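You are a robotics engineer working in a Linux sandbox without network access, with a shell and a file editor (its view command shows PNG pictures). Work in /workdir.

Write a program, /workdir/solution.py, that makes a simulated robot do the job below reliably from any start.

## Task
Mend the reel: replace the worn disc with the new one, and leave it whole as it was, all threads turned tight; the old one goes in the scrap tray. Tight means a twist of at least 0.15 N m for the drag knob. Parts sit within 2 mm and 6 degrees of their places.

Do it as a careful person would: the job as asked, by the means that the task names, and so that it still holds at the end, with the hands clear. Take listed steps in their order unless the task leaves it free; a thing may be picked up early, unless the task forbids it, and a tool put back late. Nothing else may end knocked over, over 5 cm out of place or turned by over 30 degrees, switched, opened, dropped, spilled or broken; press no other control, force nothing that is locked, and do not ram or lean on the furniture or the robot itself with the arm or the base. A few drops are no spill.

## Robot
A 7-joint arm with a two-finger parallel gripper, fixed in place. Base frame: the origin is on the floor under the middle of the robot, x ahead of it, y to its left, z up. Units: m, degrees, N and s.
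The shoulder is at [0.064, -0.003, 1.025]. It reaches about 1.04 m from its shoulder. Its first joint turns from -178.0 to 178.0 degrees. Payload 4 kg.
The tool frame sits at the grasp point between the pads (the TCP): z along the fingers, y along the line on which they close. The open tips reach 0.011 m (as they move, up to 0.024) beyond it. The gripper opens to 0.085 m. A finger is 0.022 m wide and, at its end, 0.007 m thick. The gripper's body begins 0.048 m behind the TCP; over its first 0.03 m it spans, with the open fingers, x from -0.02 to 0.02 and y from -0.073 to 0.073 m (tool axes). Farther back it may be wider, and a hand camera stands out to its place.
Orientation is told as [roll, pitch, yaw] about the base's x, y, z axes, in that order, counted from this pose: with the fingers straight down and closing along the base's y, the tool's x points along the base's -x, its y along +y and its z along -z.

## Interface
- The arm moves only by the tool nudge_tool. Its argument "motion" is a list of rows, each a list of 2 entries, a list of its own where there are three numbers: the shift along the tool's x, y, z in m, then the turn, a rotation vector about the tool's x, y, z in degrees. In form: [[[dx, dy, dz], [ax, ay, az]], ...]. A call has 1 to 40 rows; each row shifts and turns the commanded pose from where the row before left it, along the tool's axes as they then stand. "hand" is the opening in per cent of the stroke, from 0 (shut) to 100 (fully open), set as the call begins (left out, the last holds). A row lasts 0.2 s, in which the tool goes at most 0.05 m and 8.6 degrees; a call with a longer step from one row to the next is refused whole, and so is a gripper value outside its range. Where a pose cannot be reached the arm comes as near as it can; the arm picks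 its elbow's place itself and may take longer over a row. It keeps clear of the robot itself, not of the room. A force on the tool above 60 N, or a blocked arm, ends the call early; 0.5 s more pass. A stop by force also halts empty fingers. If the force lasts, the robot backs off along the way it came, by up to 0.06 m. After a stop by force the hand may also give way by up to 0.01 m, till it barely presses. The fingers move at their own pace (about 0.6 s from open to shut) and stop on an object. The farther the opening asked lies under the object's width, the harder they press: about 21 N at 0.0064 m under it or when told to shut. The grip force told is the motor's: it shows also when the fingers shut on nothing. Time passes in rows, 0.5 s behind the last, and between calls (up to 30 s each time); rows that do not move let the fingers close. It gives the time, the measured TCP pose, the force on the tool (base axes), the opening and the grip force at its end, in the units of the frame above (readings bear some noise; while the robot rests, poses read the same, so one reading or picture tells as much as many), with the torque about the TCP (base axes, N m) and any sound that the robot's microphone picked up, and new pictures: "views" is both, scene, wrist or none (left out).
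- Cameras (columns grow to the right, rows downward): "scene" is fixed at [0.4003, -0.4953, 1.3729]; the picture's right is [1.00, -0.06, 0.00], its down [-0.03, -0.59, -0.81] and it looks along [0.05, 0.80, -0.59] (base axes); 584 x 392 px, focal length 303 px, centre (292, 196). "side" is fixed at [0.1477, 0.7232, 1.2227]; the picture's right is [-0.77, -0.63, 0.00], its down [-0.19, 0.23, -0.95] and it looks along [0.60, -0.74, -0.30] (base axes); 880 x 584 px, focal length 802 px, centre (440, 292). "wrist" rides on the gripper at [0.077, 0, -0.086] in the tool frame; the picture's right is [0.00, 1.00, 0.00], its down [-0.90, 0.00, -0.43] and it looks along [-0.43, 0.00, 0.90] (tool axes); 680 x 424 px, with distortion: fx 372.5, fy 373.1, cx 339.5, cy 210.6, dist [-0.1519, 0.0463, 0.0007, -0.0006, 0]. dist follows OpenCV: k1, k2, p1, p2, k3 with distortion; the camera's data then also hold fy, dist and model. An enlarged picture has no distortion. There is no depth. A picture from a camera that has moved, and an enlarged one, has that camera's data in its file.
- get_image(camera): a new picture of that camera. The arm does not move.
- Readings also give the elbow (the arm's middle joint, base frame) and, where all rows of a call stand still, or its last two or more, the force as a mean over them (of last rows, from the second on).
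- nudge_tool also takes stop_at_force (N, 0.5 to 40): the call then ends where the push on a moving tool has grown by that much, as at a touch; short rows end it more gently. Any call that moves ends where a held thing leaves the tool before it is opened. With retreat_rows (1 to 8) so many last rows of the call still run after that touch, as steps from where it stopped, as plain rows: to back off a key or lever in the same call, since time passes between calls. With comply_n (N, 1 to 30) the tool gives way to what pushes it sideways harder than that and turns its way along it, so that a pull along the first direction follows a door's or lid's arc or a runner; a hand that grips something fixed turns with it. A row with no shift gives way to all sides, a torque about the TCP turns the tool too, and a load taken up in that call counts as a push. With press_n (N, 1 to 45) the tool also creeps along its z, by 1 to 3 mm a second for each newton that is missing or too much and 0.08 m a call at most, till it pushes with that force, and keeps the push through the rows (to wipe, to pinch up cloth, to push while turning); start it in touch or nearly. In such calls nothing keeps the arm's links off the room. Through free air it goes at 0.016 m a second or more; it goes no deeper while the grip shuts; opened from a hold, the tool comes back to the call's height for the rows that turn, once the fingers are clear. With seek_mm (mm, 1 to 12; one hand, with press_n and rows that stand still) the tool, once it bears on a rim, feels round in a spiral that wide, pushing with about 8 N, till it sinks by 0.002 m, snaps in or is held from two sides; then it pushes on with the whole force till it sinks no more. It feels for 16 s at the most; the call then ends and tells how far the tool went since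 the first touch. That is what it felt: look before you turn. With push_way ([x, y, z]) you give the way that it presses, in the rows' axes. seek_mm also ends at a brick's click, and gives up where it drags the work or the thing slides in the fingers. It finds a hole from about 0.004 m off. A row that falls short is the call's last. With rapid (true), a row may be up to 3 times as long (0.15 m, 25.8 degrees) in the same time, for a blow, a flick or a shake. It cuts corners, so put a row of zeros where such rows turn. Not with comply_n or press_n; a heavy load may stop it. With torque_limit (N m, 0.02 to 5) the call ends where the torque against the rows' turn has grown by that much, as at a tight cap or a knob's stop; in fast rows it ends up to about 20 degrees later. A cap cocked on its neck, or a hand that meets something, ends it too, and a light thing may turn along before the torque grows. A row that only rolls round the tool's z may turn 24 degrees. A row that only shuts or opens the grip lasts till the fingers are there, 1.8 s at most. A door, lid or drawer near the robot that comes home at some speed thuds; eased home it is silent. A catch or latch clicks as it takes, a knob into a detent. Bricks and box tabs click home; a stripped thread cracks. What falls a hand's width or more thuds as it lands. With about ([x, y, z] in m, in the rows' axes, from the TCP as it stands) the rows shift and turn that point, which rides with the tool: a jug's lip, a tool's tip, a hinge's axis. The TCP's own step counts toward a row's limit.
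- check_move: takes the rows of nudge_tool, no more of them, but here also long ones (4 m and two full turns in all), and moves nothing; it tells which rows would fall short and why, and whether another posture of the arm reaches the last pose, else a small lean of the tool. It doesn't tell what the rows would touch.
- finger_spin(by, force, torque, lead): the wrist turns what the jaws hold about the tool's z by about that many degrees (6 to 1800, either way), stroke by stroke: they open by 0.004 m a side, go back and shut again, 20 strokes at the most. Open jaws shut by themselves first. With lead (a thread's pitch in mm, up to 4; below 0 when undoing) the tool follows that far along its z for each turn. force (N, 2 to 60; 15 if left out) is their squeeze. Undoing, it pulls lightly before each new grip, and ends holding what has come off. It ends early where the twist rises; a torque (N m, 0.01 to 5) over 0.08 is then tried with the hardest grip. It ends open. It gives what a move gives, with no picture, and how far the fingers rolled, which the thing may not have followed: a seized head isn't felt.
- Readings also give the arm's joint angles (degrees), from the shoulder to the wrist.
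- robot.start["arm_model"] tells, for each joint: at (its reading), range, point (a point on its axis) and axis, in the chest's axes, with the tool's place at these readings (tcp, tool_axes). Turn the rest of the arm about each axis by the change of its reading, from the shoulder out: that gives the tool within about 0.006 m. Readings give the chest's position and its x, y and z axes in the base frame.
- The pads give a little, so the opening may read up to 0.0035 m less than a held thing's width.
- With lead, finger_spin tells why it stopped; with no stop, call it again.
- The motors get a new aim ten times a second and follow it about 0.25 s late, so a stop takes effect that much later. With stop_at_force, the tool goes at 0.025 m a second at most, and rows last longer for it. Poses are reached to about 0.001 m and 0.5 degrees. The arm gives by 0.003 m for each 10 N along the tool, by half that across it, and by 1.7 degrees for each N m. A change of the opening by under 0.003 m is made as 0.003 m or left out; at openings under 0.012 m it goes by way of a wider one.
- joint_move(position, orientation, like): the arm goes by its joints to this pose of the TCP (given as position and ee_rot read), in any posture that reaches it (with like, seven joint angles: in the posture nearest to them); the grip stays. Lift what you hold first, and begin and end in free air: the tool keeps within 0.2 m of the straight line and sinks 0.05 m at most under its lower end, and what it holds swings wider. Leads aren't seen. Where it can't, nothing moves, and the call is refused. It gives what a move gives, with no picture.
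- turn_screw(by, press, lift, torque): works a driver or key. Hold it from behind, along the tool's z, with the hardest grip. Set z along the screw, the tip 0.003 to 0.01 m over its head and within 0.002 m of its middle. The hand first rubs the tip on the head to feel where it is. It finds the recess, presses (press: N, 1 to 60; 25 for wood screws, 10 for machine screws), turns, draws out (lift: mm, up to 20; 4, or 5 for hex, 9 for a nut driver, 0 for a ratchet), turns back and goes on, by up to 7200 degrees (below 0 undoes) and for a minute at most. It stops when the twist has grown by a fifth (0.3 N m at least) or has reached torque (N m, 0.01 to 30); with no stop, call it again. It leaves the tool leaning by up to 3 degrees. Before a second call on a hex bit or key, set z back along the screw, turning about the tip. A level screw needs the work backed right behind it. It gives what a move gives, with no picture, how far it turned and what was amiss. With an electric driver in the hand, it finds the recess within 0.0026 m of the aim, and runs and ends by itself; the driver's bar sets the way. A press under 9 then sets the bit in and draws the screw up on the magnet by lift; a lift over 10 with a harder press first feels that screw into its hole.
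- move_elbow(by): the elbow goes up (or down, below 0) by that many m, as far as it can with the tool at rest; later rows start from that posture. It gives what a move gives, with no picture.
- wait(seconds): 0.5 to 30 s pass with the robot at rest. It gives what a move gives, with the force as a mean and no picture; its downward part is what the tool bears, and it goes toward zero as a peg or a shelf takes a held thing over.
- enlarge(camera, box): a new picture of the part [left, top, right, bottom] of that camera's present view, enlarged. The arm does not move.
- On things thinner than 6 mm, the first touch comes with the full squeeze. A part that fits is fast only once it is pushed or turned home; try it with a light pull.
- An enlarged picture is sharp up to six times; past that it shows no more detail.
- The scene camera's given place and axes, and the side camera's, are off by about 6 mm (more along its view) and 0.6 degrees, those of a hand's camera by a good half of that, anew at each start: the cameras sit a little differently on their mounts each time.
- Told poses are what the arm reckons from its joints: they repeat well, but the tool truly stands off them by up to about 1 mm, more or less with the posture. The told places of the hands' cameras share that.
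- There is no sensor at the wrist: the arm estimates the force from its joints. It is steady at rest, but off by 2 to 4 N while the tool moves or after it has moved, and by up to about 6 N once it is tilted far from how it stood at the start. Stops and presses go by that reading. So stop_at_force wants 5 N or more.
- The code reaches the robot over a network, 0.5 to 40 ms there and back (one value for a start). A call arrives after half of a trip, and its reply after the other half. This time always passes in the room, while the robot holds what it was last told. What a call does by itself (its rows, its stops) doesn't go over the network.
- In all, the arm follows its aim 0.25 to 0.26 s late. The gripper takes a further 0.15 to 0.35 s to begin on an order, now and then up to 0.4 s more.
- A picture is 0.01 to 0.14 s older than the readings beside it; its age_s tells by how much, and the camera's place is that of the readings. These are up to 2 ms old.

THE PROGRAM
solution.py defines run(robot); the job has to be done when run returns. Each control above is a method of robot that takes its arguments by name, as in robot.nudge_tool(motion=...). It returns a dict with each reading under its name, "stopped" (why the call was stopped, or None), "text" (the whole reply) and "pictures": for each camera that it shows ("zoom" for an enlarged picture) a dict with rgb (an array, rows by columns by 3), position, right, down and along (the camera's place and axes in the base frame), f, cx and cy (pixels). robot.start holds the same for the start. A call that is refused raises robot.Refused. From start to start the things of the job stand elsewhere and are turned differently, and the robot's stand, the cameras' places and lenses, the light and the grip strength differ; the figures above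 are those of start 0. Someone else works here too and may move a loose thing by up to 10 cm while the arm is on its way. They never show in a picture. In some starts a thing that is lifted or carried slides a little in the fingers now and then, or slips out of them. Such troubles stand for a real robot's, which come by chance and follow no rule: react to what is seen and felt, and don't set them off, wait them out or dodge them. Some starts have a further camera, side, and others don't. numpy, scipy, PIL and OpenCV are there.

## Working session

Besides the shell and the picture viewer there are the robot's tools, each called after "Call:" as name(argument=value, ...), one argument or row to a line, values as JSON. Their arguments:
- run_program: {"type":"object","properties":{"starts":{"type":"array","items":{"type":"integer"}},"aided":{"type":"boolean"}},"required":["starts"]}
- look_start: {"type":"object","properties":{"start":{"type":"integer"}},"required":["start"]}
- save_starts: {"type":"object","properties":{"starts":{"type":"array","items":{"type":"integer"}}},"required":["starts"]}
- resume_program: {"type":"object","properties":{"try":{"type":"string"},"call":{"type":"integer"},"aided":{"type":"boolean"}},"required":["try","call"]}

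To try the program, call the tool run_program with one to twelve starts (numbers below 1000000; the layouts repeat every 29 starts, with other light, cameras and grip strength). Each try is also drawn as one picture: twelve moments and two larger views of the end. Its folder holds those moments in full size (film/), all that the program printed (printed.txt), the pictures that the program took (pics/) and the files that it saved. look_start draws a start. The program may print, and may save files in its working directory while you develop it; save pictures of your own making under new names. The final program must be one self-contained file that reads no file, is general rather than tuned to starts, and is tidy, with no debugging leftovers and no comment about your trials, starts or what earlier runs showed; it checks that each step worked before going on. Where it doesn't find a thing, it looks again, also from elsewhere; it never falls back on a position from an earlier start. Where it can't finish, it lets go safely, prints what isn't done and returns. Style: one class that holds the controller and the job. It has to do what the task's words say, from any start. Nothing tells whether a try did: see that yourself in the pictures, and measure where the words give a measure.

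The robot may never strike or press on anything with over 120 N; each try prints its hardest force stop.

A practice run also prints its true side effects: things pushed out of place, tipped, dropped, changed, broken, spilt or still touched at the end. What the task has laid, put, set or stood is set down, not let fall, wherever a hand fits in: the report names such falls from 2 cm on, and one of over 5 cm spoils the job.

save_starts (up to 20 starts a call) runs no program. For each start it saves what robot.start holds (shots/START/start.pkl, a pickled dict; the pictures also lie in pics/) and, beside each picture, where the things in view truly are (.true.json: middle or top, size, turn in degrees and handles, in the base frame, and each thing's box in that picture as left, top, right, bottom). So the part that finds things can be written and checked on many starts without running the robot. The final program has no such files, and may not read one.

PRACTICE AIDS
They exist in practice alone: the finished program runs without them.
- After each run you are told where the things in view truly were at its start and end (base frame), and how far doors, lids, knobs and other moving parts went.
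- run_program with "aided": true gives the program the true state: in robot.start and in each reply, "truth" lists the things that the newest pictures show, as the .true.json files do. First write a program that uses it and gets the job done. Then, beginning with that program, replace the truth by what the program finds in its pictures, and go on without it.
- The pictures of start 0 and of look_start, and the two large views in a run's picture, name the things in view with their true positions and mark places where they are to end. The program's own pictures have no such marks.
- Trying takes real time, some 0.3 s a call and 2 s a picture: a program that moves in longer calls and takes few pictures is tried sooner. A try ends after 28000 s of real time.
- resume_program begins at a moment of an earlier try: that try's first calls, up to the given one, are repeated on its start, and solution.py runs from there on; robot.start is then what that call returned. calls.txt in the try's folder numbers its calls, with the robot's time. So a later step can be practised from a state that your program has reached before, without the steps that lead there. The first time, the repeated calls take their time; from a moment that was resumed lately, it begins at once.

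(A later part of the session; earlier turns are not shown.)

```bash
cd /workdir; cat dev/build.sh; cat dev/ed.py; wc -l dev/part1.py dev/part2.py dev/tail.py dev/drop.py; cat dev/part1.py
```

```text
#!/bin/sh
cd /workdir/dev
if [ "$1" = final ]; then cat part1.py part2.py > ../solution.py; else cat part1.py part2.py tail.py $1 > ../solution.py; fi
python3 -m py_compile ../solution.py && wc -l ../solution.py
import re
class F:
    def __init__(s,n): s.n=n; s.s=open(n).read()
    def rep(s,a,b,c=1):
        assert s.s.count(a)>=1,('missing',a); assert c==0 or s.s.count(a)==c,('count',s.s.count(a),a); s.s=s.s.replace(a,b)
    def sub(s,name,new):
        m=re.search(r'    def %s\(self.*?(?=\n    def |\n    # ---|\n\ndef run)'%name,s.s,re.S)
        s.s=s.s[:m.start()]+new.strip('\n')+'\n'+s.s[m.end():]
    def fn(s,name,new):
        m=re.search(r'^def %s\(.*?(?=\n\n\n|\Z)'%name,s.s,re.S|re.M)
        s.s=s.s[:m.start()]+new.strip('\n')+s.s[m.end():]
    def save(s): open(s.n,'w').write(s.s)
  445 dev/part1.py
  612 dev/part2.py
   75 dev/tail.py
   29 dev/drop.py
 1161 total
"""Replace the worn drag disc of a fly reel, by sight of the wrist camera and by touch."""
from contextlib import suppress
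from functools import lru_cache
from itertools import chain, product
from types import SimpleNamespace as Record

import cv2
import numpy as np
from scipy.optimize import least_squares
from scipy.spatial.transform import Rotation

UP = np.array([0.0, 0.0, 1.0])
FLAT = np.array([1.0, 1.0, 0.0])
ACROSS = np.array([0.0, 1.0, 0.0])  # the line on which the fingers close, in the tool frame
DOWN = np.diag([-1.0, 1.0, -1.0])   # the tool's axes with the fingers down, at yaw 0
STILL = [[0, 0, 0], [0, 0, 0]]
STROKE = 0.085
TIP_REACH = 0.024                   # from the TCP to the fingertips, at the openings used here
LEAN_LIMITS = (-30, 50)             # of the hand at the bench, its camera beneath and above
SPINDLE_TOP = 0.116                 # over the bench
TIGHT = 0.28                        # N m on the drag knob
CLEAR, FAINT = 0.5, 0.33            # scores of a sure sighting, and of one worth a closer look
LOOKOUTS = [(0.62, 0.02), (0.6, 0.3), (0.6, -0.25), (0.42, 0.15), (0.42, -0.15)]
GRIP_BOX = [180, 140, 500, 340]     # the part of the wrist picture that shows a held thing
COLOURS = ("mat", "red", "cork", "brass", "steel", "black", "brown")
RANDOM = np.random.default_rng(0)

# The round parts, in mm about their own axis with the foot at height 0.
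#   solids: cylinders (radius, from, to)     rings: circles that show as edges (radius, height)
#   faces: (colour, radius, height)          seat: the foot's height over the bench, on the reel
#   width: what the fingers grip             tip: the fingertips' height over the foot
#   smooth: the share of the rings that are true circles, where one is toothed
DISC = dict(solids=[(36, 0, 4), (11, 4, 17.5)], seat=36, width=21.8, tip=5.5,
            rings=[(5.35, 16.5), (6.35, 17.5), (10.3, 17.5), (11, 16.8), (35.4, 4), (36, 3.3), (36, 0.6), (5.8, 0.4)])
SHAPES = {
    "drag knob": dict(
        solids=[(17.3, 0, 15.5), (16, 15, 18)], rings=[(10.05, 18), (10.05, 18), (16, 17.4), (17.3, 1), (3.7, 0)],
        faces=[("brass", 6, 18), ("black", 13, 18), ("black", 17.3, 8), ("black", 11, 0), ("black", 1.5, 0)],
        seat=104, width=34, tip=2),
    "drag collar": dict(
        solids=[(14, 0, 12)], rings=[(3.35, 11), (4.35, 12), (13.3, 12), (14, 11.3), (14, 0.7), (3.9, 0.5)],
        faces=[("red", 9, 12), ("red", 14, 6), ("red", 9, 0)],
        seat=92, width=27.5, tip=1),
    "line spool": dict(
        solids=[(52, 30, 33), (17, 33, 45), (52, 0, 3), (46, 3, 30)],
        rings=[(5.35, 44), (6.35, 45), (16.3, 45), (17, 44.3), (51.7, 33), (52, 32.5), (52, 1), (16, 0)],
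        faces=[("brass", 11, 45), ("brass", 20, 33), ("brass", 47, 33), ("brass", 30, 0), ("brass", 45, 0),
               ("brass", 46, 17)],
        seat=48, width=33.5, tip=34.5),
    "ratchet plate": dict(
        solids=[(41, 0, 4), (17, 4, 16)], rings=[(11.35, 15), (12.35, 16), (16.3, 16), (17, 15.3), (40.5, 3), (11.5, 1)],
        faces=[("steel", 14.5, 16), ("steel", 24, 4), ("steel", 35, 4), ("steel", 18, 0), ("steel", 33, 0)],
        seat=40, width=33.5, tip=5, smooth=0.8),
    "worn disc": dict(DISC, faces=[("brass", 8.5, 17.5), ("brown", 20, 4), ("brown", 31, 4), ("brown", 25, 0)]),
    "new disc": dict(DISC, faces=[("brass", 8.5, 17.5), ("cork", 20, 4), ("cork", 31, 4), ("cork", 25, 0)]),
    "whole reel": dict(
        solids=[(52, 31, 33), (17, 33, 74)], rings=[(51.7, 33), (52, 32.5), (10.2, 74), (16.5, 73)],
        faces=[("brass", 6, 74), ("black", 13.5, 74), ("brass", 24, 33), ("brass", 47, 33)],
        seat=48, width=34, tip=58),
}
PARTS = {name: Record(name=name, solids=np.array(shape["solids"]) / 1e3,
                      radius=max(solid[0] for solid in shape["solids"]) / 1e3,
                      height=max(solid[2] for solid in shape["solids"]) / 1e3,
                      **{key: shape[key] / 1e3 for key in ("seat", "width", "tip")})
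         for name, shape in SHAPES.items()}
KNOB, COLLAR, SPOOL, PLATE, WORN_DISC, NEW_DISC, REEL = PARTS.values()
# The reel's block, brackets, clamps and foot, the foot toward +x: (x from, x to, half width, top).
REEL_BOXES = np.array([(-75, 75, 85, 30), (-16, 16, 110, 10), (-16, 16, 80, 48), (56, 74, 36, 70)]) / 1e3
TRAY_HALF, TRAY_FLOOR, TRAY_RIM = np.array([0.065, 0.06]), 0.004, 0.022


# ---------------------------------------------------------------- geometry

def unit(v):
    return v / np.maximum(np.linalg.norm(v, axis=-1, keepdims=True), 1e-9)


def angle_between(a, b):
    return np.degrees(np.arccos(np.clip(a @ b, -1, 1)))


def gap(a, b):
    """The level distance between points."""
    return np.linalg.norm((a - b)[..., :2], axis=-1)


def azimuth(v):
    return np.degrees(np.arctan2(v[1], v[0]))


def wrap(degrees):
    return (degrees + 180) % 360 - 180


def turn(axis, degrees):
    return Rotation.from_rotvec(np.multiply.outer(degrees, axis), degrees=True).as_matrix()


def swing(axis):
    """The shortest turn that takes UP to axis."""
    return turn(unit(np.cross(UP, axis) + [1e-7, 0, 0]), angle_between(UP, axis))


def attitude(yaw, up=UP):
    """Tool axes with the fingers pointing against up."""
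    return swing(up) @ turn(UP, yaw) @ DOWN


def pose_vector(position, axes):
    """A tool pose as position, yaw and lean, in which form poses blend well."""
    lean = swing(-axes[:, 2])
    level = lean.T @ axes @ DOWN
    return np.r_[position, azimuth(level[:, 0]), Rotation.from_matrix(lean).as_rotvec(degrees=True)[:2]]


def pose_axes(vector):
    return Rotation.from_rotvec([*vector[4:], 0], degrees=True).as_matrix() @ attitude(vector[3])


def circle(radius, height, count):
    angle = (np.arange(count) + 0.5) * 2 * np.pi / count
    return np.stack([radius * np.cos(angle), radius * np.sin(angle), np.full(count, height)], 1)


def cylinders(part, pose):
    """The part's solids at a pose as (middle, radius, half height); the spool's include its two handles."""
    solids = [((low + high) / 2 * UP, r, (high - low) / 2) for r, low, high in part.solids]
    if part is SPOOL and hasattr(pose, "heading"):
        solids += [(turn(UP, pose.heading) @ [x, 0, 0.0435], 0.0065, 0.0105) for x in (-0.041, 0.041)]
    elif part is SPOOL:
        solids.append((0.0435 * UP, 0.048, 0.0105))
    return [(pose.foot + swing(pose.axis) @ middle, r, half) for middle, r, half in solids]


@lru_cache(maxsize=None)
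def hand_pieces(opening):
    """Points (tool frame) that fill the hand's convex pieces: fingers, links, body and camera."""
    y = opening / 2
    tip = np.sqrt(0.0571 ** 2 - (y - 0.005) ** 2) - 0.0328
    finger = [(0.011, y, tip), (0.011, y + 0.008, tip), (0.012, y + 0.022, tip - 0.042), (0.012, y, tip - 0.042)]
    link = [(0.02, y + 0.002, tip - 0.04), (0.014, y + 0.033, tip - 0.046), (0.014, 0.052 + y / 2, -0.07),
            (0.02, 0.008, -0.07)]
    pieces = [[(a * x, b * y, z) for x, y, z in piece for a in (-1, 1)] for piece in (finger, link) for b in (-1, 1)]
    body = [(-0.02, 0.02, -0.048), (0.02, 0.02, -0.048), (-0.06, 0.045, -0.1), (0.04, 0.045, -0.08)]
    camera = [(0.04, 0.04, -0.076), (0.11, 0.04, -0.076), (0.11, 0.04, -0.12)]
    pieces += [[(x, b * y, z) for x, y, z in piece for b in (-1, 1)] for piece in (body, camera)]
    return [np.unique([np.add(np.multiply(a, 1 - t), np.multiply(b, t)).round(4)
                       for a in piece for b in piece for t in (0.2, 0.4)], axis=0) for piece in pieces]


# ---------------------------------------------------------------- pictures

def log_colour(rgb):
    return np.log(cv2.GaussianBlur(rgb.astype(np.float32), (0, 0), 1.0) + 8)


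def mat_colour(rgb):
    level = log_colour(rgb).reshape(-1, 3)
    greenness = level[:, 1] - level[:, [0, 2]].max(1)
    return np.median(level[greenness >= min(0.05, np.percentile(greenness, 80))], 0)


def colour_maps(rgb, mat):
    """One 0/1 map for each of COLOURS. Hues are taken against the mat's, which cancels the cast."""
    level = log_colour(rgb) - mat
    warm, cool, light = level[..., 0] - level[..., 1], level[..., 2] - level[..., 1], level[..., 1]
    grey = (warm > 0.08) & (warm < 0.42) & (cool > 0.08)
    maps = dict(mat=(warm < 0.09) & (cool > -0.12) & (cool < 0.15),
                red=(warm > 0.75) & (cool > -0.1),
                cork=(warm > 0.33) & (warm < 0.75) & (cool > -0.36) & (cool < 0.0),
                brass=(warm > 0.1) & (warm < 0.75) & (cool < -0.05) | (rgb[..., 0] > 235),
                steel=grey, black=grey & (light < -0.1),
                brown=(warm > 0.22) & (warm < 0.55) & (cool > 0.0) & (cool < 0.3) & (light < 0.1))
    return np.stack([maps[colour] for colour in COLOURS])


def edge_field(rgb):
    """Edge directions as doubled-angle vectors, about 1 long on a clear edge of either sign."""
    level = cv2.GaussianBlur(np.log(rgb + 15), (0, 0), 1.0)
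    dx, dy = cv2.Sobel(level, -1, 1, 0) / 8, cv2.Sobel(level, -1, 0, 1) / 8
    xx, yy, xy = (dx * dx).sum(2), (dy * dy).sum(2), (dx * dy).sum(2)
    norm = 0.7 * (xx + yy) + 0.6 * cv2.GaussianBlur(xx + yy, (0, 0), 3) + 0.001
    return np.dstack([(xx - yy) / norm, 2 * xy / norm])


def camera_of(picture, mount):
    """A picture's camera, corrected by its mount's error: a shift and a turn in its own axes."""
    axes = np.array([picture["right"], picture["down"], picture["along"]]).T
    return Record(origin=picture["position"] + axes @ mount[:3],
                  axes=axes @ Rotation.from_rotvec(mount[3:]).as_matrix(),
                  focal=np.array([picture["f"], picture.get("fy", picture["f"])]),
                  centre=np.array([picture["cx"], picture["cy"]]),
                  distortion=np.array(picture.get("dist", np.zeros(5))))


def view_of(picture, mount, mat):
    """A picture's camera with its colour maps and its edges at four scales, what is in front left out."""
    view = camera_of(picture, mount)
    hidden = np.zeros(picture["rgb"].shape[:2], np.uint8)
    for piece in picture["in front"]:
        ahead = (piece - view.origin) @ view.axes[:, 2] > 0.03
        cv2.fillConvexPoly(hidden, cv2.convexHull(project(view, piece[ahead]).astype(np.int32)), 1)
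    view.picture, view.shown, view.edges = picture, hidden == 0, []
    view.colours = colour_maps(picture["rgb"], mat) & view.shown
    rgb, shown = picture["rgb"].astype(np.float32), view.shown.astype(np.float32)
    for _ in range(4):
        view.edges.append(edge_field(rgb) * (shown > 0.8)[..., None])
        rgb, shown = cv2.pyrDown(rgb), cv2.pyrDown(shown)
    return view


def project(view, points):
    """Pixels (column, row) of points in the base frame."""
    local = ((points - view.origin) @ view.axes).astype(np.float32)
    depth = np.maximum(local[..., 2], 0.01)
    x, y = local[..., 0] / depth, local[..., 1] / depth
    k1, k2, p1, p2, k3 = view.distortion.tolist()
    r = x * x + y * y
    gain = 1 + r * (k1 + r * (k2 + r * k3))
    x, y = x * gain + 2 * p1 * x * y + p2 * (r + 2 * x * x), y * gain + p1 * (r + 2 * y * y) + 2 * p2 * x * y
    return (np.stack([x, y], -1) * view.focal + view.centre).astype(np.float32)


def on_plane(view, pixels, height):
    """The points at that height which the pixels show."""
    flat = ((pixels - view.centre) / view.focal).reshape(-1, 1, 2)
    flat = cv2.undistortPoints(flat, np.eye(3), view.distortion)[:, 0]
    rays = np.c_[flat, np.ones(len(flat))] @ view.axes.T
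    return view.origin + rays * ((height - view.origin[2]) / np.minimum(rays[:, 2], -0.01))[:, None]


def lookup(maps, pixels, *which):
    """The entries of 0/1 maps at the pixels; 0 outside."""
    rows, columns = maps.shape[-2:]
    x, y = np.rint(pixels[..., 0]).astype(int), np.rint(pixels[..., 1]).astype(int)
    inside = (x >= 0) & (x < columns) & (y >= 0) & (y < rows)
    return inside & maps[(*which, np.clip(y, 0, rows - 1), np.clip(x, 0, columns - 1))]


def edge_at(view, points, tangents, blur):
    """How well the picture's edges run along the tangents, judged at a coarseness of blur metres."""
    pixels = project(view, points)
    along = project(view, points + 0.0005 * tangents) - pixels
    distance = np.linalg.norm(points[:, 0] - view.origin, axis=1).mean()
    level = int(np.clip(np.round(np.log2(blur / distance * view.focal[0])), 0, len(view.edges) - 1))
    field = cv2.remap(view.edges[level], pixels / 2 ** level, None, cv2.INTER_LINEAR)
    x, y = along[..., 0], along[..., 1]
    return (field[..., 0] * (y * y - x * x) - field[..., 1] * 2 * x * y) / (x * x + y * y + 1e-9)


def colour_weight(share):
    return np.clip(1.5 * share - 0.1, 0.1, 1)


def seed_pixels(view, colours, size, near, within, height):
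    """The pixels round near where a thing of that size and these colours could have its middle."""
    own = view.colours[sorted(set(colours))].any(0).astype(np.float32)
    width = int(size / np.linalg.norm(view.origin - [*near[:2], height]) * view.focal[0]) + 1
    pixels = np.argwhere(cv2.blur(own, (width, width)) > 0.35)[:, ::-1]
    return pixels[gap(on_plane(view, pixels, height), near) < within] if len(pixels) else pixels


def climb(score, best, spread, rounds=8):
    """The peak of score near best, by drawing samples ever closer round the best ones so far."""
    shape = np.eye(len(best))
    for _ in range(rounds):
        noise = np.r_[np.zeros((1, len(best))), RANDOM.normal(size=(160, len(best)))] @ shape
        scores = score(best + noise * spread)
        elite = noise[np.argsort(-scores)[:16]]
        best = best + elite[0] * spread
        shape = 0.35 * shape + 0.65 * np.linalg.cholesky(np.cov(elite.T) + 1e-6 * np.eye(len(best))).T
    return best, float(scores.max())


# ---------------------------------------------------------------- finding round parts

def in_sight(solids, points, eyes):
    """For each eye, which of the points no solid hides."""
    rays = eyes[:, None] - points
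    clear = np.ones(rays.shape[:2], bool)
    nearest = -(points * rays)[..., :2].sum(-1) / (rays[..., :2] ** 2).sum(-1)
    for radius, low, high in solids:
        ends = np.sort([(z - points[:, 2]) / (rays[..., 2] + 1e-9) for z in (low + 1.2, high - 1.2)], 0)
        first, last = np.maximum(ends[0], 0), ends[1]
        passing = points + np.clip(nearest, first, last)[..., None] * rays
        clear &= (first >= last) | (np.linalg.norm(passing[..., :2], axis=-1) > radius - 0.7)
    return clear


@lru_cache(maxsize=None)
def template(name, distance):
    """A part's edge and face points, and their weights for an eye in its x-z plane at each elevation."""
    shape, solids = SHAPES[name], SHAPES[name]["solids"]
    rings = np.concatenate([circle(r, z, 32) for r, z in shape["rings"]])
    walls = [(0, side * r, z) for r, low, high in solids for side in (-1, 1) for z in np.arange(low + 1, high, 1.5)]
    points, tangents = np.r_[rings, walls], np.r_[unit(np.cross(UP, rings)), [UP] * len(walls)]
    faces = np.concatenate([circle(r, z, 12) for _, r, z in shape["faces"]])
    elevation = np.radians(np.linspace(-89, 89, 90))[:, None]
    sine, cosine = np.abs(np.sin(elevation)), np.cos(elevation)
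    sights = np.c_[cosine, 0 * elevation, np.sin(elevation)]

    def on_wall(p):
        return np.any([(np.abs(np.hypot(p[:, 0], p[:, 1]) - r) < 0.5) & (p[:, 2] > low) & (p[:, 2] < high)
                       for r, low, high in solids], 0)

    edge_weight = in_sight(solids, points, distance * sights) * (1 - (sights @ tangents.T) ** 2)
    edge_weight *= np.where(on_wall(points), 1, np.minimum(1, 3 * sine ** 2))
    face_weight = in_sight(solids, faces, distance * sights) * np.where(
        on_wall(faces), 2 * np.maximum(sights @ unit(faces * FLAT).T, 0) ** 2, sine ** 2)
    # An aspect that shows a small area or few edges is matched by chance more easily, and counts less.
    area = np.pi * max(solids)[0] ** 2 * sine + cosine * sum(2 * r * (high - low) for r, low, high in solids)
    count = edge_weight.sum(1, keepdims=True)
    worth = np.minimum(1, 1.05 * (area / area.max()) ** 0.33 * (count / count.max()) ** 0.1) / shape.get("smooth", 1)
    return Record(points=points / 1e3, tangents=tangents, edge_weight=edge_weight * worth / count, faces=faces / 1e3,
                  face_weight=face_weight / (face_weight.sum(1, keepdims=True) + 1e-9),
                  colours=np.repeat([COLOURS.index(face[0]) for face in shape["faces"]], 12))


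def likeness(views, part, feet, axes, blur=None):
    """How well the part shows in the views at each pose: by colour, and with blur by its edges too."""
    total = 0
    for view in views:
        sight = view.origin - feet
        model = template(part.name, 30 * int(np.linalg.norm(sight, axis=1).mean() / 0.03 + 1))
        across = unit(np.cross(axes, sight))
        frames = np.stack([np.cross(across, axes), across, axes], 1)
        elevation = np.degrees(np.arcsin(np.clip((unit(sight) * axes).sum(1), -1, 1)))
        row = np.clip((elevation + 90) // 2, 0, 89).astype(int)
        pixels = project(view, feet[:, None] + model.faces @ frames)
        score = (lookup(view.colours, pixels, model.colours) * model.face_weight[row]).sum(1)
        if blur:
            edges = edge_at(view, feet[:, None] + model.points @ frames, model.tangents @ frames, blur)
            score = (edges * model.edge_weight[row]).sum(1) * colour_weight(score)
        total = total + score
    return total / len(views)


def refine(views, part, foot, axis, shift, rise=0.0, lean=0.0):
    """The part's best pose within about shift (across its axis), rise (toward the eye) and lean (rad)."""
    basis = np.r_[swing(axis).T[:2], [unit(views[0].origin - foot - axis * part.height)]]

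    def poses(steps):
        axes = unit(axis + steps[:, 3:] @ basis[:2])
        return foot + steps[:, :3] @ basis + (axis - axes) * part.height, axes

    step, spread, blur = np.zeros(5), np.array([shift, shift, rise, lean, lean]), 1
    while blur > 0.0002:
        blur = max(spread[0] / 2.5, 0.0002)
        step, score = climb(lambda steps: likeness(views, part, *poses(steps), blur), step, spread)
        spread = spread * [0.4, 0.4, 0.6, 0.6, 0.6]
    feet, axes = poses(step[None])
    return Record(foot=feet[0], axis=axes[0], score=score)


def search(views, part, near, within, low, high, upright=True):
    """The part's likeliest pose round near, its lowest point between the heights low and high."""
    view, half = views[0], part.height / 2
    colours = [COLOURS.index(face[0]) for face in SHAPES[part.name]["faces"]]
    pixels = seed_pixels(view, colours, 1.3 * part.radius, near, within + (high - low) / 2, (low + high) / 2 + half)
    if not len(pixels):
        return Record(foot=np.array([*near[:2], low]), axis=UP, score=0.0)
    rising, leaning = float(high > low), float(not upright)
    count = int(8000 + 12000 * rising + 40000 * leaning)
    pixels = pixels[RANDOM.integers(len(pixels), size=count)] + RANDOM.uniform(-0.5, 0.5, (count, 2))
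    axes = unit(UP * np.where(RANDOM.random((count, 1)) < 0.5, 1.5, 1e-3) + RANDOM.normal(size=(count, 3)) * leaning)
    depth = np.abs(axes[:, 2]) * half + np.hypot(axes[:, 0], axes[:, 1]) * part.radius * 0.8
    middles = on_plane(view, pixels, RANDOM.uniform(low, high, count) + depth)

    def allowed():
        return (gap(middles, near) < within) & (middles[:, 2] > low + half - 0.003) & (
            middles[:, 2] < high + half + 0.003 + part.radius * leaning)

    colour = likeness(views, part, middles - axes * half, axes) + RANDOM.uniform(0, 0.2, count)
    keep = np.argsort(-colour * allowed())[:count // 3]
    middles, axes, step = middles[keep], axes[keep], part.radius / 10 + 0.001
    for survivors in (400, 150, 60, 24):
        scores = np.concatenate([likeness(views, part, middles[i:i + 4000] - axes[i:i + 4000] * half,
                                          axes[i:i + 4000], step) for i in range(0, len(axes), 4000)])
        order = np.argsort(-scores * allowed())
        cells = np.floor(np.c_[middles / (2 * step), axes / 0.3][order])
        keep = order[np.sort(np.unique(cells, axis=0, return_index=True)[1])[:survivors]]
        best = middles[keep[0]] - axes[keep[0]] * half, axes[keep[0]]
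        step *= 0.7
        middles, axes = np.repeat(middles[keep], 16, 0), np.repeat(axes[keep], 16, 0)
        noise = RANDOM.normal(size=(3, len(axes), 3)) * step * (np.arange(len(axes)) % 16 > 0)[:, None]
        middles = middles + noise[0] * FLAT + unit(view.origin - middles) * noise[1, :, :1] * 2 * rising
        axes = unit(axes + noise[2] / part.radius * leaning)
    return refine(views, part, *best, min(2 * step, within / 2), 0.003 * rising, 0.08 * leaning)


# ---------------------------------------------------------------- finding things with a direction

def figure(lines, faces):
    """A model from straight edges (start, end) and coloured points (colour, x, y, z), all in mm."""
    lines = np.array(lines, float)
    return Record(points=np.concatenate([np.linspace(a, b, 2 + int(np.linalg.norm(b - a) / 8)) for a, b in lines]) / 1e3,
                  tangents=np.concatenate([[unit(b - a)] * (2 + int(np.linalg.norm(b - a) / 8)) for a, b in lines]),
                  faces=np.array([face[1:] for face in faces]) / 1e3,
                  colours=np.array([COLOURS.index(face[0]) for face in faces]))


TRAY = figure([((s * 64, -45, 21), (s * 64, 45, 21)) for s in (-1, 1)]
              + [((-50, s * 59, 21), (50, s * 59, 21)) for s in (-1, 1)],
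              [("steel", x, y, 4) for x in (-45, 0, 45) for y in (-42, 0, 42) if x or y]
              + [("mat", x, y, 0) for x in (-90, 0, 90) for y in (-85, 0, 85) if not (x and y) and (x or y)])
HANDLES = figure([(a + [s * 41, 0, 0], b + [s * 41, 0, 0]) for s in (-1, 1)
                  for a, b in zip(circle(6.1, 53.5, 12), np.roll(circle(6.1, 53.5, 12), 1, 0))],
                 [("steel", s * 41 + x, y, 53.5) for s in (-1, 1) for x, y, _ in circle(3, 0, 4)])
REEL_FOOT = figure([((68, -30, 70), (68, 30, 70)), ((72, -30, 60), (72, 30, 60))]
                   + [((-60, s * 85, 28), (60, s * 85, 28)) for s in (-1, 1)],
                   [("steel", 70, y, 68) for y in (-25, 0, 25)] + [("steel", 8, y, 46) for y in (-74, 74)])


def figure_likeness(view, model, places, turns, blur):
    """How well the model shows at each place, under each of the turn matrices."""
    frames = turns.transpose(0, 2, 1)
    edges = edge_at(view, places[:, None] + model.points @ frames, model.tangents @ frames, blur).mean(1)
    pixels = project(view, places[:, None] + model.faces @ frames)
    return edges * colour_weight(lookup(view.colours, pixels, model.colours).mean(1))


def heading_of(views, model, foot, axis=UP):
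    """By how many degrees the model is turned about the axis through foot."""
    angles = np.arange(-180.0, 180.0)
    turns = swing(axis) @ turn(UP, angles)
    scores = sum(figure_likeness(view, model, np.tile(foot, (360, 1)), turns, blur)
                 for view in views for blur in (0.0005, 0.0015))
    return angles[scores.argmax()]


def search_tray(view, near, within, bench):
    pixels = seed_pixels(view, [COLOURS.index("steel")], 0.1, near, within, bench)
    if not len(pixels):
        return Record(middle=near, heading=0.0, score=0.0)

    def score(rows, blur):
        return figure_likeness(view, TRAY, np.c_[rows[:, :2], np.full(len(rows), bench)], turn(UP, rows[:, 2]), blur)

    rows = np.c_[on_plane(view, pixels[RANDOM.integers(len(pixels), size=20000)], bench)[:, :2],
                 RANDOM.uniform(-90, 90, 20000)]
    peaks = [climb(lambda r: score(r, 0.003), row + [0, 0, quarter], np.array([0.006, 0.006, 5]), 4)[0]
             for row in rows[np.argsort(-score(rows, 0.006))[:8]] for quarter in (0, 90)]
    best, peak = max((climb(lambda r: score(r, 0.001), row, np.array([0.003, 0.003, 2]), 5) for row in peaks),
                     key=lambda found: found[1])
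    return Record(middle=np.array([*best[:2], bench]), heading=best[2], score=peak)
```

```bash
cd /workdir; sed -n 1,330p dev/part2.py
```

```text
class ReelMender:
    """The arm's controller and the job. A step that fails raises RuntimeError and is begun anew."""

    def __init__(self, robot):
        self.robot = robot
        self.setbacks = (RuntimeError, robot.Refused)
        arm = robot.start["arm_model"]
        joints = np.array(arm["point"])
        self.shoulder = np.add(robot.start["chest position"], [*joints[0, :2], joints[1, 2]])
        self.arm_length = np.linalg.norm(joints[[3, 5]] - joints[[1, 3]], axis=1).sum() - 0.008
        self.hand_length = np.linalg.norm(arm["tcp"] - joints[5])
        self.mount = np.zeros(6)    # the error of the wrist camera's mount
        self.mat = None             # the mat's colour
        self.base = None            # where the spindle's axis meets the bench
        self.reel_heading = 0.0
        self.spool_heading = 0.0
        self.floor = None           # maps of the bench round the reel
        self.tray = None
        self.places = {}            # name -> where that part was last known to be
        self.held = None            # the part in the hand, with its pose in the tool frame
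        self.read(robot.start)

    # ------------------------------------------------------------ moving

    def read(self, reply):
        self.tcp = np.array(reply["position"])
        self.axes = Rotation.from_euler("xyz", reply["ee_rot"], degrees=True).as_matrix() @ DOWN
        self.opening, self.joints = reply["opening"], reply["joint angles"]
        self.stopped = reply["stopped"] or ""
        if self.held and (self.opening < self.held.part.width - 0.004 or "left the tool" in self.stopped):
            raise RuntimeError(f"the {self.forget_held().name} slipped from the fingers")

    def nudge(self, rows, opening=None, **options):
        if opening is not None:
            options["hand"] = float(np.clip(100 * opening / STROKE, 0, 100))
        for first in range(0, len(rows), 40):
            self.read(self.robot.nudge_tool(motion=rows[first:first + 40], **options))
            if self.stopped:
                break

    def shift(self, vector, step=0.01, **options):
        """Move straight by a vector in the base frame, without turning."""
        count = int(np.linalg.norm(vector) / step) + 1
        self.nudge([[(vector @ self.axes / count).tolist(), [0, 0, 0]]] * count, **options)

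    def course(self, position, axes):
        """The tool's pose vector now and at a goal, turning the way that the last joint allows."""
        now, goal = pose_vector(self.tcp, self.axes), pose_vector(position, axes)
        goal[3] = now[3] + wrap(goal[3] - now[3] + self.joints[6]) - self.joints[6]
        return now, goal

    def follow(self, way, step=0.032, **options):
        """Go through the pose vectors; without a force stop, the tool has to arrive."""
        poses = [way[0]]
        for a, b in zip(way, way[1:]):
            turning = abs(b[3] - a[3]) + np.linalg.norm(b[4:] - a[4:])
            count = int(np.ceil(max(np.linalg.norm(b[:3] - a[:3]) / step, turning / 8)))
            poses += list(np.linspace(a, b, count + 1)[1:])
        rows = [[((b - a)[:3] @ pose_axes(a)).tolist(),
                 Rotation.from_matrix(pose_axes(a).T @ pose_axes(b)).as_rotvec(degrees=True).tolist()]
                for a, b in zip(poses, poses[1:])]
        self.nudge(rows or [STILL], **options)
        if "stop_at_force" not in options and np.linalg.norm(self.tcp - way[-1][:3]) > 0.004:
            raise RuntimeError("the arm did not get where it should")

    def move(self, position, axes, **options):
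        self.follow(self.course(position, axes), **options)

    def travel(self, position, axes, opening=None):
        """Go to a pose, no higher than it takes to pass over everything on the way."""
        now, goal = self.course(position, axes)
        length = gap(now[:3], goal[:3])
        turning = abs(goal[3] - now[3]) + np.linalg.norm(goal[4:] - now[4:])
        way = np.linspace(now, goal, int(max(length / 0.02, turning / 7.9)) + 2)
        points = self.hand_points(max(self.opening, opening or 0))
        needed = [pose[2] + 0.012 - self.headroom(pose[:3], pose_axes(pose), points) for pose in way]
        needed = np.r_[np.maximum(needed, min(now[2], goal[2])), now[2], goal[2]]
        along = np.linspace(0, length, len(way))
        way[:, 2] = (needed - 1.2 * np.abs(along[:, None] - np.r_[along, 0, length])).max(1)
        self.follow([now, *way, goal], opening=opening)

    def reaches(self, position, axes):
        """Whether the arm reaches this pose, and can draw back from it along the fingers."""
        wrists = position - np.outer([self.hand_length, self.hand_length + 0.06], axes[:, 2]) - self.shoulder
        return np.linalg.norm(wrists, axis=1).max() < self.arm_length and gap(wrists, np.zeros(3)).min() > 0.25

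    def facing(self, point):
        """The yaw that has the camera on the far side of the hand."""
        return azimuth(self.shoulder - point)

    def leanings(self, point):
        """Directions for the hand's back, from upright to leaning ever more toward the robot."""
        inward = unit((self.shoulder - point) * FLAT)
        return [UP * np.cos(lean) + inward * np.sin(lean) for lean in np.radians(np.arange(0, 45, 2))]

    def stance(self, position, yaw):
        for up in self.leanings(position):
            if self.reaches(position, attitude(yaw, up)):
                return attitude(yaw, up)
        raise RuntimeError("a place is out of reach")

    # ------------------------------------------------------------ what stands where

    def hand_points(self, opening):
        """Points (tool frame) of the hand and of what it holds."""
        points = np.concatenate(hand_pieces(round(min(opening, STROKE), 3)))
        return np.r_[points, self.held_outline()] if self.held else points

    def held_outline(self):
        rings = [circle(r * share, z, 24) for r, low, high in self.held.part.solids
                 for z in (low, high) for share in (0.2, 0.6, 1)]
        return self.held.foot + np.concatenate(rings) @ swing(self.held.axis).T

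    def skyline(self, points, but=None, margin=0.006):
        """The height of what stands under each point, leaving out one part."""
        local = (points - self.base) @ turn(UP, self.reel_heading)
        radius = gap(points, self.base)
        tops = [(radius < 0.005 + margin) * SPINDLE_TOP, (radius < 0.058) * WORN_DISC.seat,
                (np.abs(radius - 0.055) < 0.003 + margin) * SPOOL.seat]
        tops += [((local[..., 0] > near - margin) & (local[..., 0] < far + margin)
                  & (np.abs(local[..., 1]) < half + margin)) * top for near, far, half, top in REEL_BOXES]
        if self.tray:
            outside = (np.abs((points - self.tray.middle) @ turn(UP, self.tray.heading))[..., :2] - TRAY_HALF).max(-1)
            tops += [(outside < 0) * TRAY_FLOOR, (np.abs(outside + 0.003) < 0.003 + margin) * TRAY_RIM]
        for name, pose in self.places.items():
            if PARTS[name] is but or self.held and PARTS[name] is self.held.part:
                continue
            slant = np.linalg.norm(pose.axis[:2])
            for middle, r, half in cylinders(PARTS[name], pose):
                top = middle[2] + half * abs(pose.axis[2]) + r * slant - self.base[2]
                tops.append((gap(points, middle) < r + half * slant + margin) * top)
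        return self.base[2] + np.max(tops, 0)

    def headroom(self, position, axes, points, **options):
        points = position + points @ axes.T
        return (points[:, 2] - self.skyline(points, **options)).min()

    def map_floor(self, views):
        """Map how far each place round the reel is from anything but mat, and what is strange there."""
        cells = self.base + np.dstack([*np.mgrid[-100:101, -100:101] * 0.005, np.zeros((201, 201))])
        free, shown = np.zeros((2, 201, 201), bool)
        for view in views:
            ahead = unit(cells - view.origin) @ view.axes[:, 2] > 0.6
            free |= ahead & lookup(view.colours, project(view, cells), COLOURS.index("mat"))
            shown |= ahead & lookup(view.shown, project(view, cells))
        free = cv2.medianBlur(free.astype(np.uint8), 5)
        known = self.skyline(cells, margin=0.025) > self.base[2]
        self.floor = Record(cells=cells, room=0.005 * cv2.distanceTransform(free, cv2.DIST_L2, 5),
                            strange=shown & (free == 0) & ~known)

    def crowding(self, position, axes, points):
        """The share of the hand that would be over strange things, which may be tall."""
        cells = (position + points @ axes.T - self.base)[:, 1::-1] / 0.005 + 100
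        return lookup(self.floor.strange, cells).mean()

    def on_spindle(self, pose):
        return gap(pose.foot, self.base) < 0.008 and pose.foot[2] < self.base[2] + SPINDLE_TOP and pose.axis[2] > 0.8

    def seated(self, part, pose):
        return self.on_spindle(pose) and abs(pose.foot[2] - self.base[2] - part.seat) < 0.005

    def standing(self, pose):
        return pose.axis[2] > 0.999 and pose.foot[2] < self.base[2] + TRAY_FLOOR + 0.001

    def in_tray(self, part, pose):
        local = (pose.foot + pose.axis * part.height / 2 - self.tray.middle) @ turn(UP, self.tray.heading)
        return (np.abs(local[:2]) < TRAY_HALF - 0.032).all() and local[2] < TRAY_RIM

    # ------------------------------------------------------------ looking

    def picture(self, box=None):
        reply = self.robot.enlarge(camera="wrist", box=box) if box else self.robot.get_image(camera="wrist")
        picture = dict(next(iter(reply["pictures"].values())))
        front = hand_pieces(round(min(self.opening, STROKE), 3))[:4]
        front = front + [self.held_outline()] if self.held and not box else front
        picture["in front"] = [self.tcp + piece @ self.axes.T for piece in front]
        return picture

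    def see(self, box=None):
        picture = self.picture(box)
        if self.mat is None:
            self.mat = mat_colour(picture["rgb"])
        return view_of(picture, self.mount, self.mat)

    def look_at(self, point, height, yaw=180):
        position = point + UP * height
        self.travel(position, self.stance(position, yaw), STROKE)
        return self.see()

    def overview(self, x, y):
        position = np.array([x, y, self.shoulder[2] + 0.135])
        axes = attitude(180, self.leanings(position)[11])
        if self.base is None:
            self.move(position, axes, opening=STROKE)
        else:
            self.travel(position, axes, STROKE)
        return self.see()

    def look_round(self, point):
        """Views for a search: over the point first, then from higher up, then of the whole bench."""
        point = np.array([*point[:2], self.base[2]])
        for height, yaw in ((0.175, 180), (0.3, 180), (0.3, 110)):
            with suppress(*self.setbacks):
                yield self.look_at(point, height, yaw)
        for x, y in LOOKOUTS:
            yield self.overview(x, y)

    def spot_on_spindle(self, view, part):
        heights = np.arange(part.seat - 0.003, SPINDLE_TOP, 0.0003)
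        feet = self.base + np.outer(heights, UP)
        foot = feet[likeness([view], part, feet, np.tile(UP, (len(feet), 1)), 0.0005).argmax()]
        close = refine([view], part, foot, UP, 0.0004)
        return Record(foot=foot, axis=UP, score=close.score * (gap(close.foot, foot) < 0.0015))

    def spot_on_bench(self, view, part):
        rough = search([view], part, self.base, 1.0, self.base[2], self.base[2])
        under = rough.foot + np.r_[circle(part.radius - 0.004, 0, 24), circle(0.005, 0, 4)]
        support = self.skyline(under, but=part, margin=0).max()
        pose = refine([view], part, np.array([*rough.foot[:2], support]), UP, 0.002)
        pose.score *= self.standing(pose)
        return pose

    def examine(self, part, rough):
        """The pose of a part that may lie anyhow, from two close views."""
        middle = rough.foot + rough.axis * part.height / 2
        views = [self.look_at(middle, 0.1 + part.radius / 2, yaw) for yaw in (140, 220)]
        pose = search(views, part, middle, 0.04, self.base[2], self.base[2] + SPINDLE_TOP, upright=False)
        for plain in (self.spot_on_bench(views[1], part), self.spot_on_spindle(views[1], part)):
            plain.score = min(plain.score, likeness(views, part, plain.foot[None], UP[None], 0.0006)[0] + 0.1)
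            if plain.score > pose.score - 0.05:
                pose = plain
        return pose, views

    def find(self, part):
        """Look for a part, beginning where it was last known to be."""
        for view in self.look_round(self.places[part.name].foot):
            pose, views = max(self.spot_on_spindle(view, part), self.spot_on_bench(view, part), key=lambda p: p.score), [view]
            if pose.score < CLEAR:
                pose = search([view], part, self.base, 1.0, self.base[2], self.base[2] + SPINDLE_TOP, upright=False)
                if pose.score < FAINT:
                    continue
                pose, views = self.examine(part, pose)
            elif np.linalg.norm(view.origin - pose.foot) > 0.33:
                pose, views = self.examine(part, pose)
            if pose.score > CLEAR:
                if part is SPOOL:
                    pose.heading = heading_of(views, HANDLES, pose.foot, pose.axis)
                self.places[part.name] = pose
                return pose
        raise RuntimeError(f"the {part.name} is nowhere to be seen")

    def find_tray(self, views):
        for view in views:
            self.tray = search_tray(view, self.base, 1.0, self.base[2])
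            if self.tray.score > CLEAR:
                return
        self.tray = None
        raise RuntimeError("the scrap tray is nowhere to be seen")

    # ------------------------------------------------------------ the survey

    def survey(self):
        """Find the reel, calibrate the camera on its knob, and map what stands round it."""
        self.base = None
        self.read(self.robot.joint_move(position=[0.5, 0.05, self.shoulder[2] + 0.125], orientation=[0, 0, 180],
                                        like=[0, 30, 0, 70, 0, 80, 0]))
        for x, y in LOOKOUTS:
            views = [self.overview(x, y)]
            reel = search(views, REEL, self.tcp, 0.7, self.shoulder[2] - 0.4, self.shoulder[2] - 0.1)
            if reel.score > CLEAR:
                break
        else:
            raise RuntimeError("the reel is nowhere to be seen")
        self.stack_at(reel.foot - UP * REEL.seat)
        views.append(self.overview(self.base[0] - 0.12, self.base[1] + 0.1))
        views += self.calibrate()
        views = [view_of(view.picture, self.mount, self.mat) for view in views]
        self.reel_heading = heading_of(views[2:], REEL_FOOT, self.base)
        self.spool_heading = heading_of(views[2:], HANDLES, self.places[SPOOL.name].foot)
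        self.find_tray(chain(views[:2], self.look_round(self.base)))
        disc = max((self.spot_on_bench(view, NEW_DISC) for view in views[:2]), key=lambda pose: pose.score)
        self.places[NEW_DISC.name] = disc
        if disc.score < CLEAR:
            self.find(NEW_DISC)
        self.map_floor(views)

    def stack_at(self, base):
        self.base = base
        for part in (KNOB, COLLAR, SPOOL, PLATE, WORN_DISC):
            self.places[part.name] = Record(foot=base + UP * part.seat, axis=UP)

    def calibrate(self):
        """Fit the camera's mount and the knob's place to views from all round and to one touch."""
        rise = UP * (KNOB.seat + KNOB.height)
        views, sightings = [], []

        def solve(touched):
            def misfit(x):
                cameras = [camera_of(view.picture, x[:6]) for view in views]
                error = np.array([(x[6:] - camera.origin) @ camera.axes for camera in cameras]) - sightings
                rays = unit(np.array(sightings))
                error -= 0.9 * rays * (error * rays).sum(1, keepdims=True)
                return np.r_[error.ravel() / 0.0003, x[:3] / 0.004, x[3:6] / 0.008, (x[8] - np.array(touched)) / 0.0001]

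            fit = least_squares(misfit, np.r_[self.mount, self.base + rise], loss="soft_l1", x_scale=0.001)
            self.mount = fit.x[:6]
            self.stack_at(fit.x[6:] - rise)

        for yaw, x, y, height in ((180, -0.02, 0, 0.1), (180, 0, 0, 0.045), (90, 0, 0, 0.045), (90, -0.04, 0.04, 0.09),
                                  (180, -0.03, -0.05, 0.07), (270, -0.03, -0.04, 0.09), (270, 0, 0, 0.045)):
            view = self.look_at(self.base + rise + [x, y, 0], height, yaw)
            foot = self.base + UP * KNOB.seat
            knob = search([view], KNOB, foot, 0.025, foot[2] - 0.02, foot[2] + 0.02)
            if knob.score > CLEAR:
                views.append(view)
                sightings.append((knob.foot + UP * KNOB.height - view.origin) @ view.axes)
                solve([])
        if len(views) < 5:
            raise RuntimeError("the drag knob does not show clearly")
        solve([self.touch_knob()])
        return views

    def touch_knob(self):
        """The height of the knob's top, felt with the shut fingers."""
        self.travel(self.base + UP * (KNOB.seat + KNOB.height + TIP_REACH + 0.018), attitude(180), 0)
        self.shift(-0.03 * UP, 0.002, stop_at_force=6)
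        felt, top = bool(self.stopped), self.tcp[2] - TIP_REACH
        self.shift(0.02 * UP)
```

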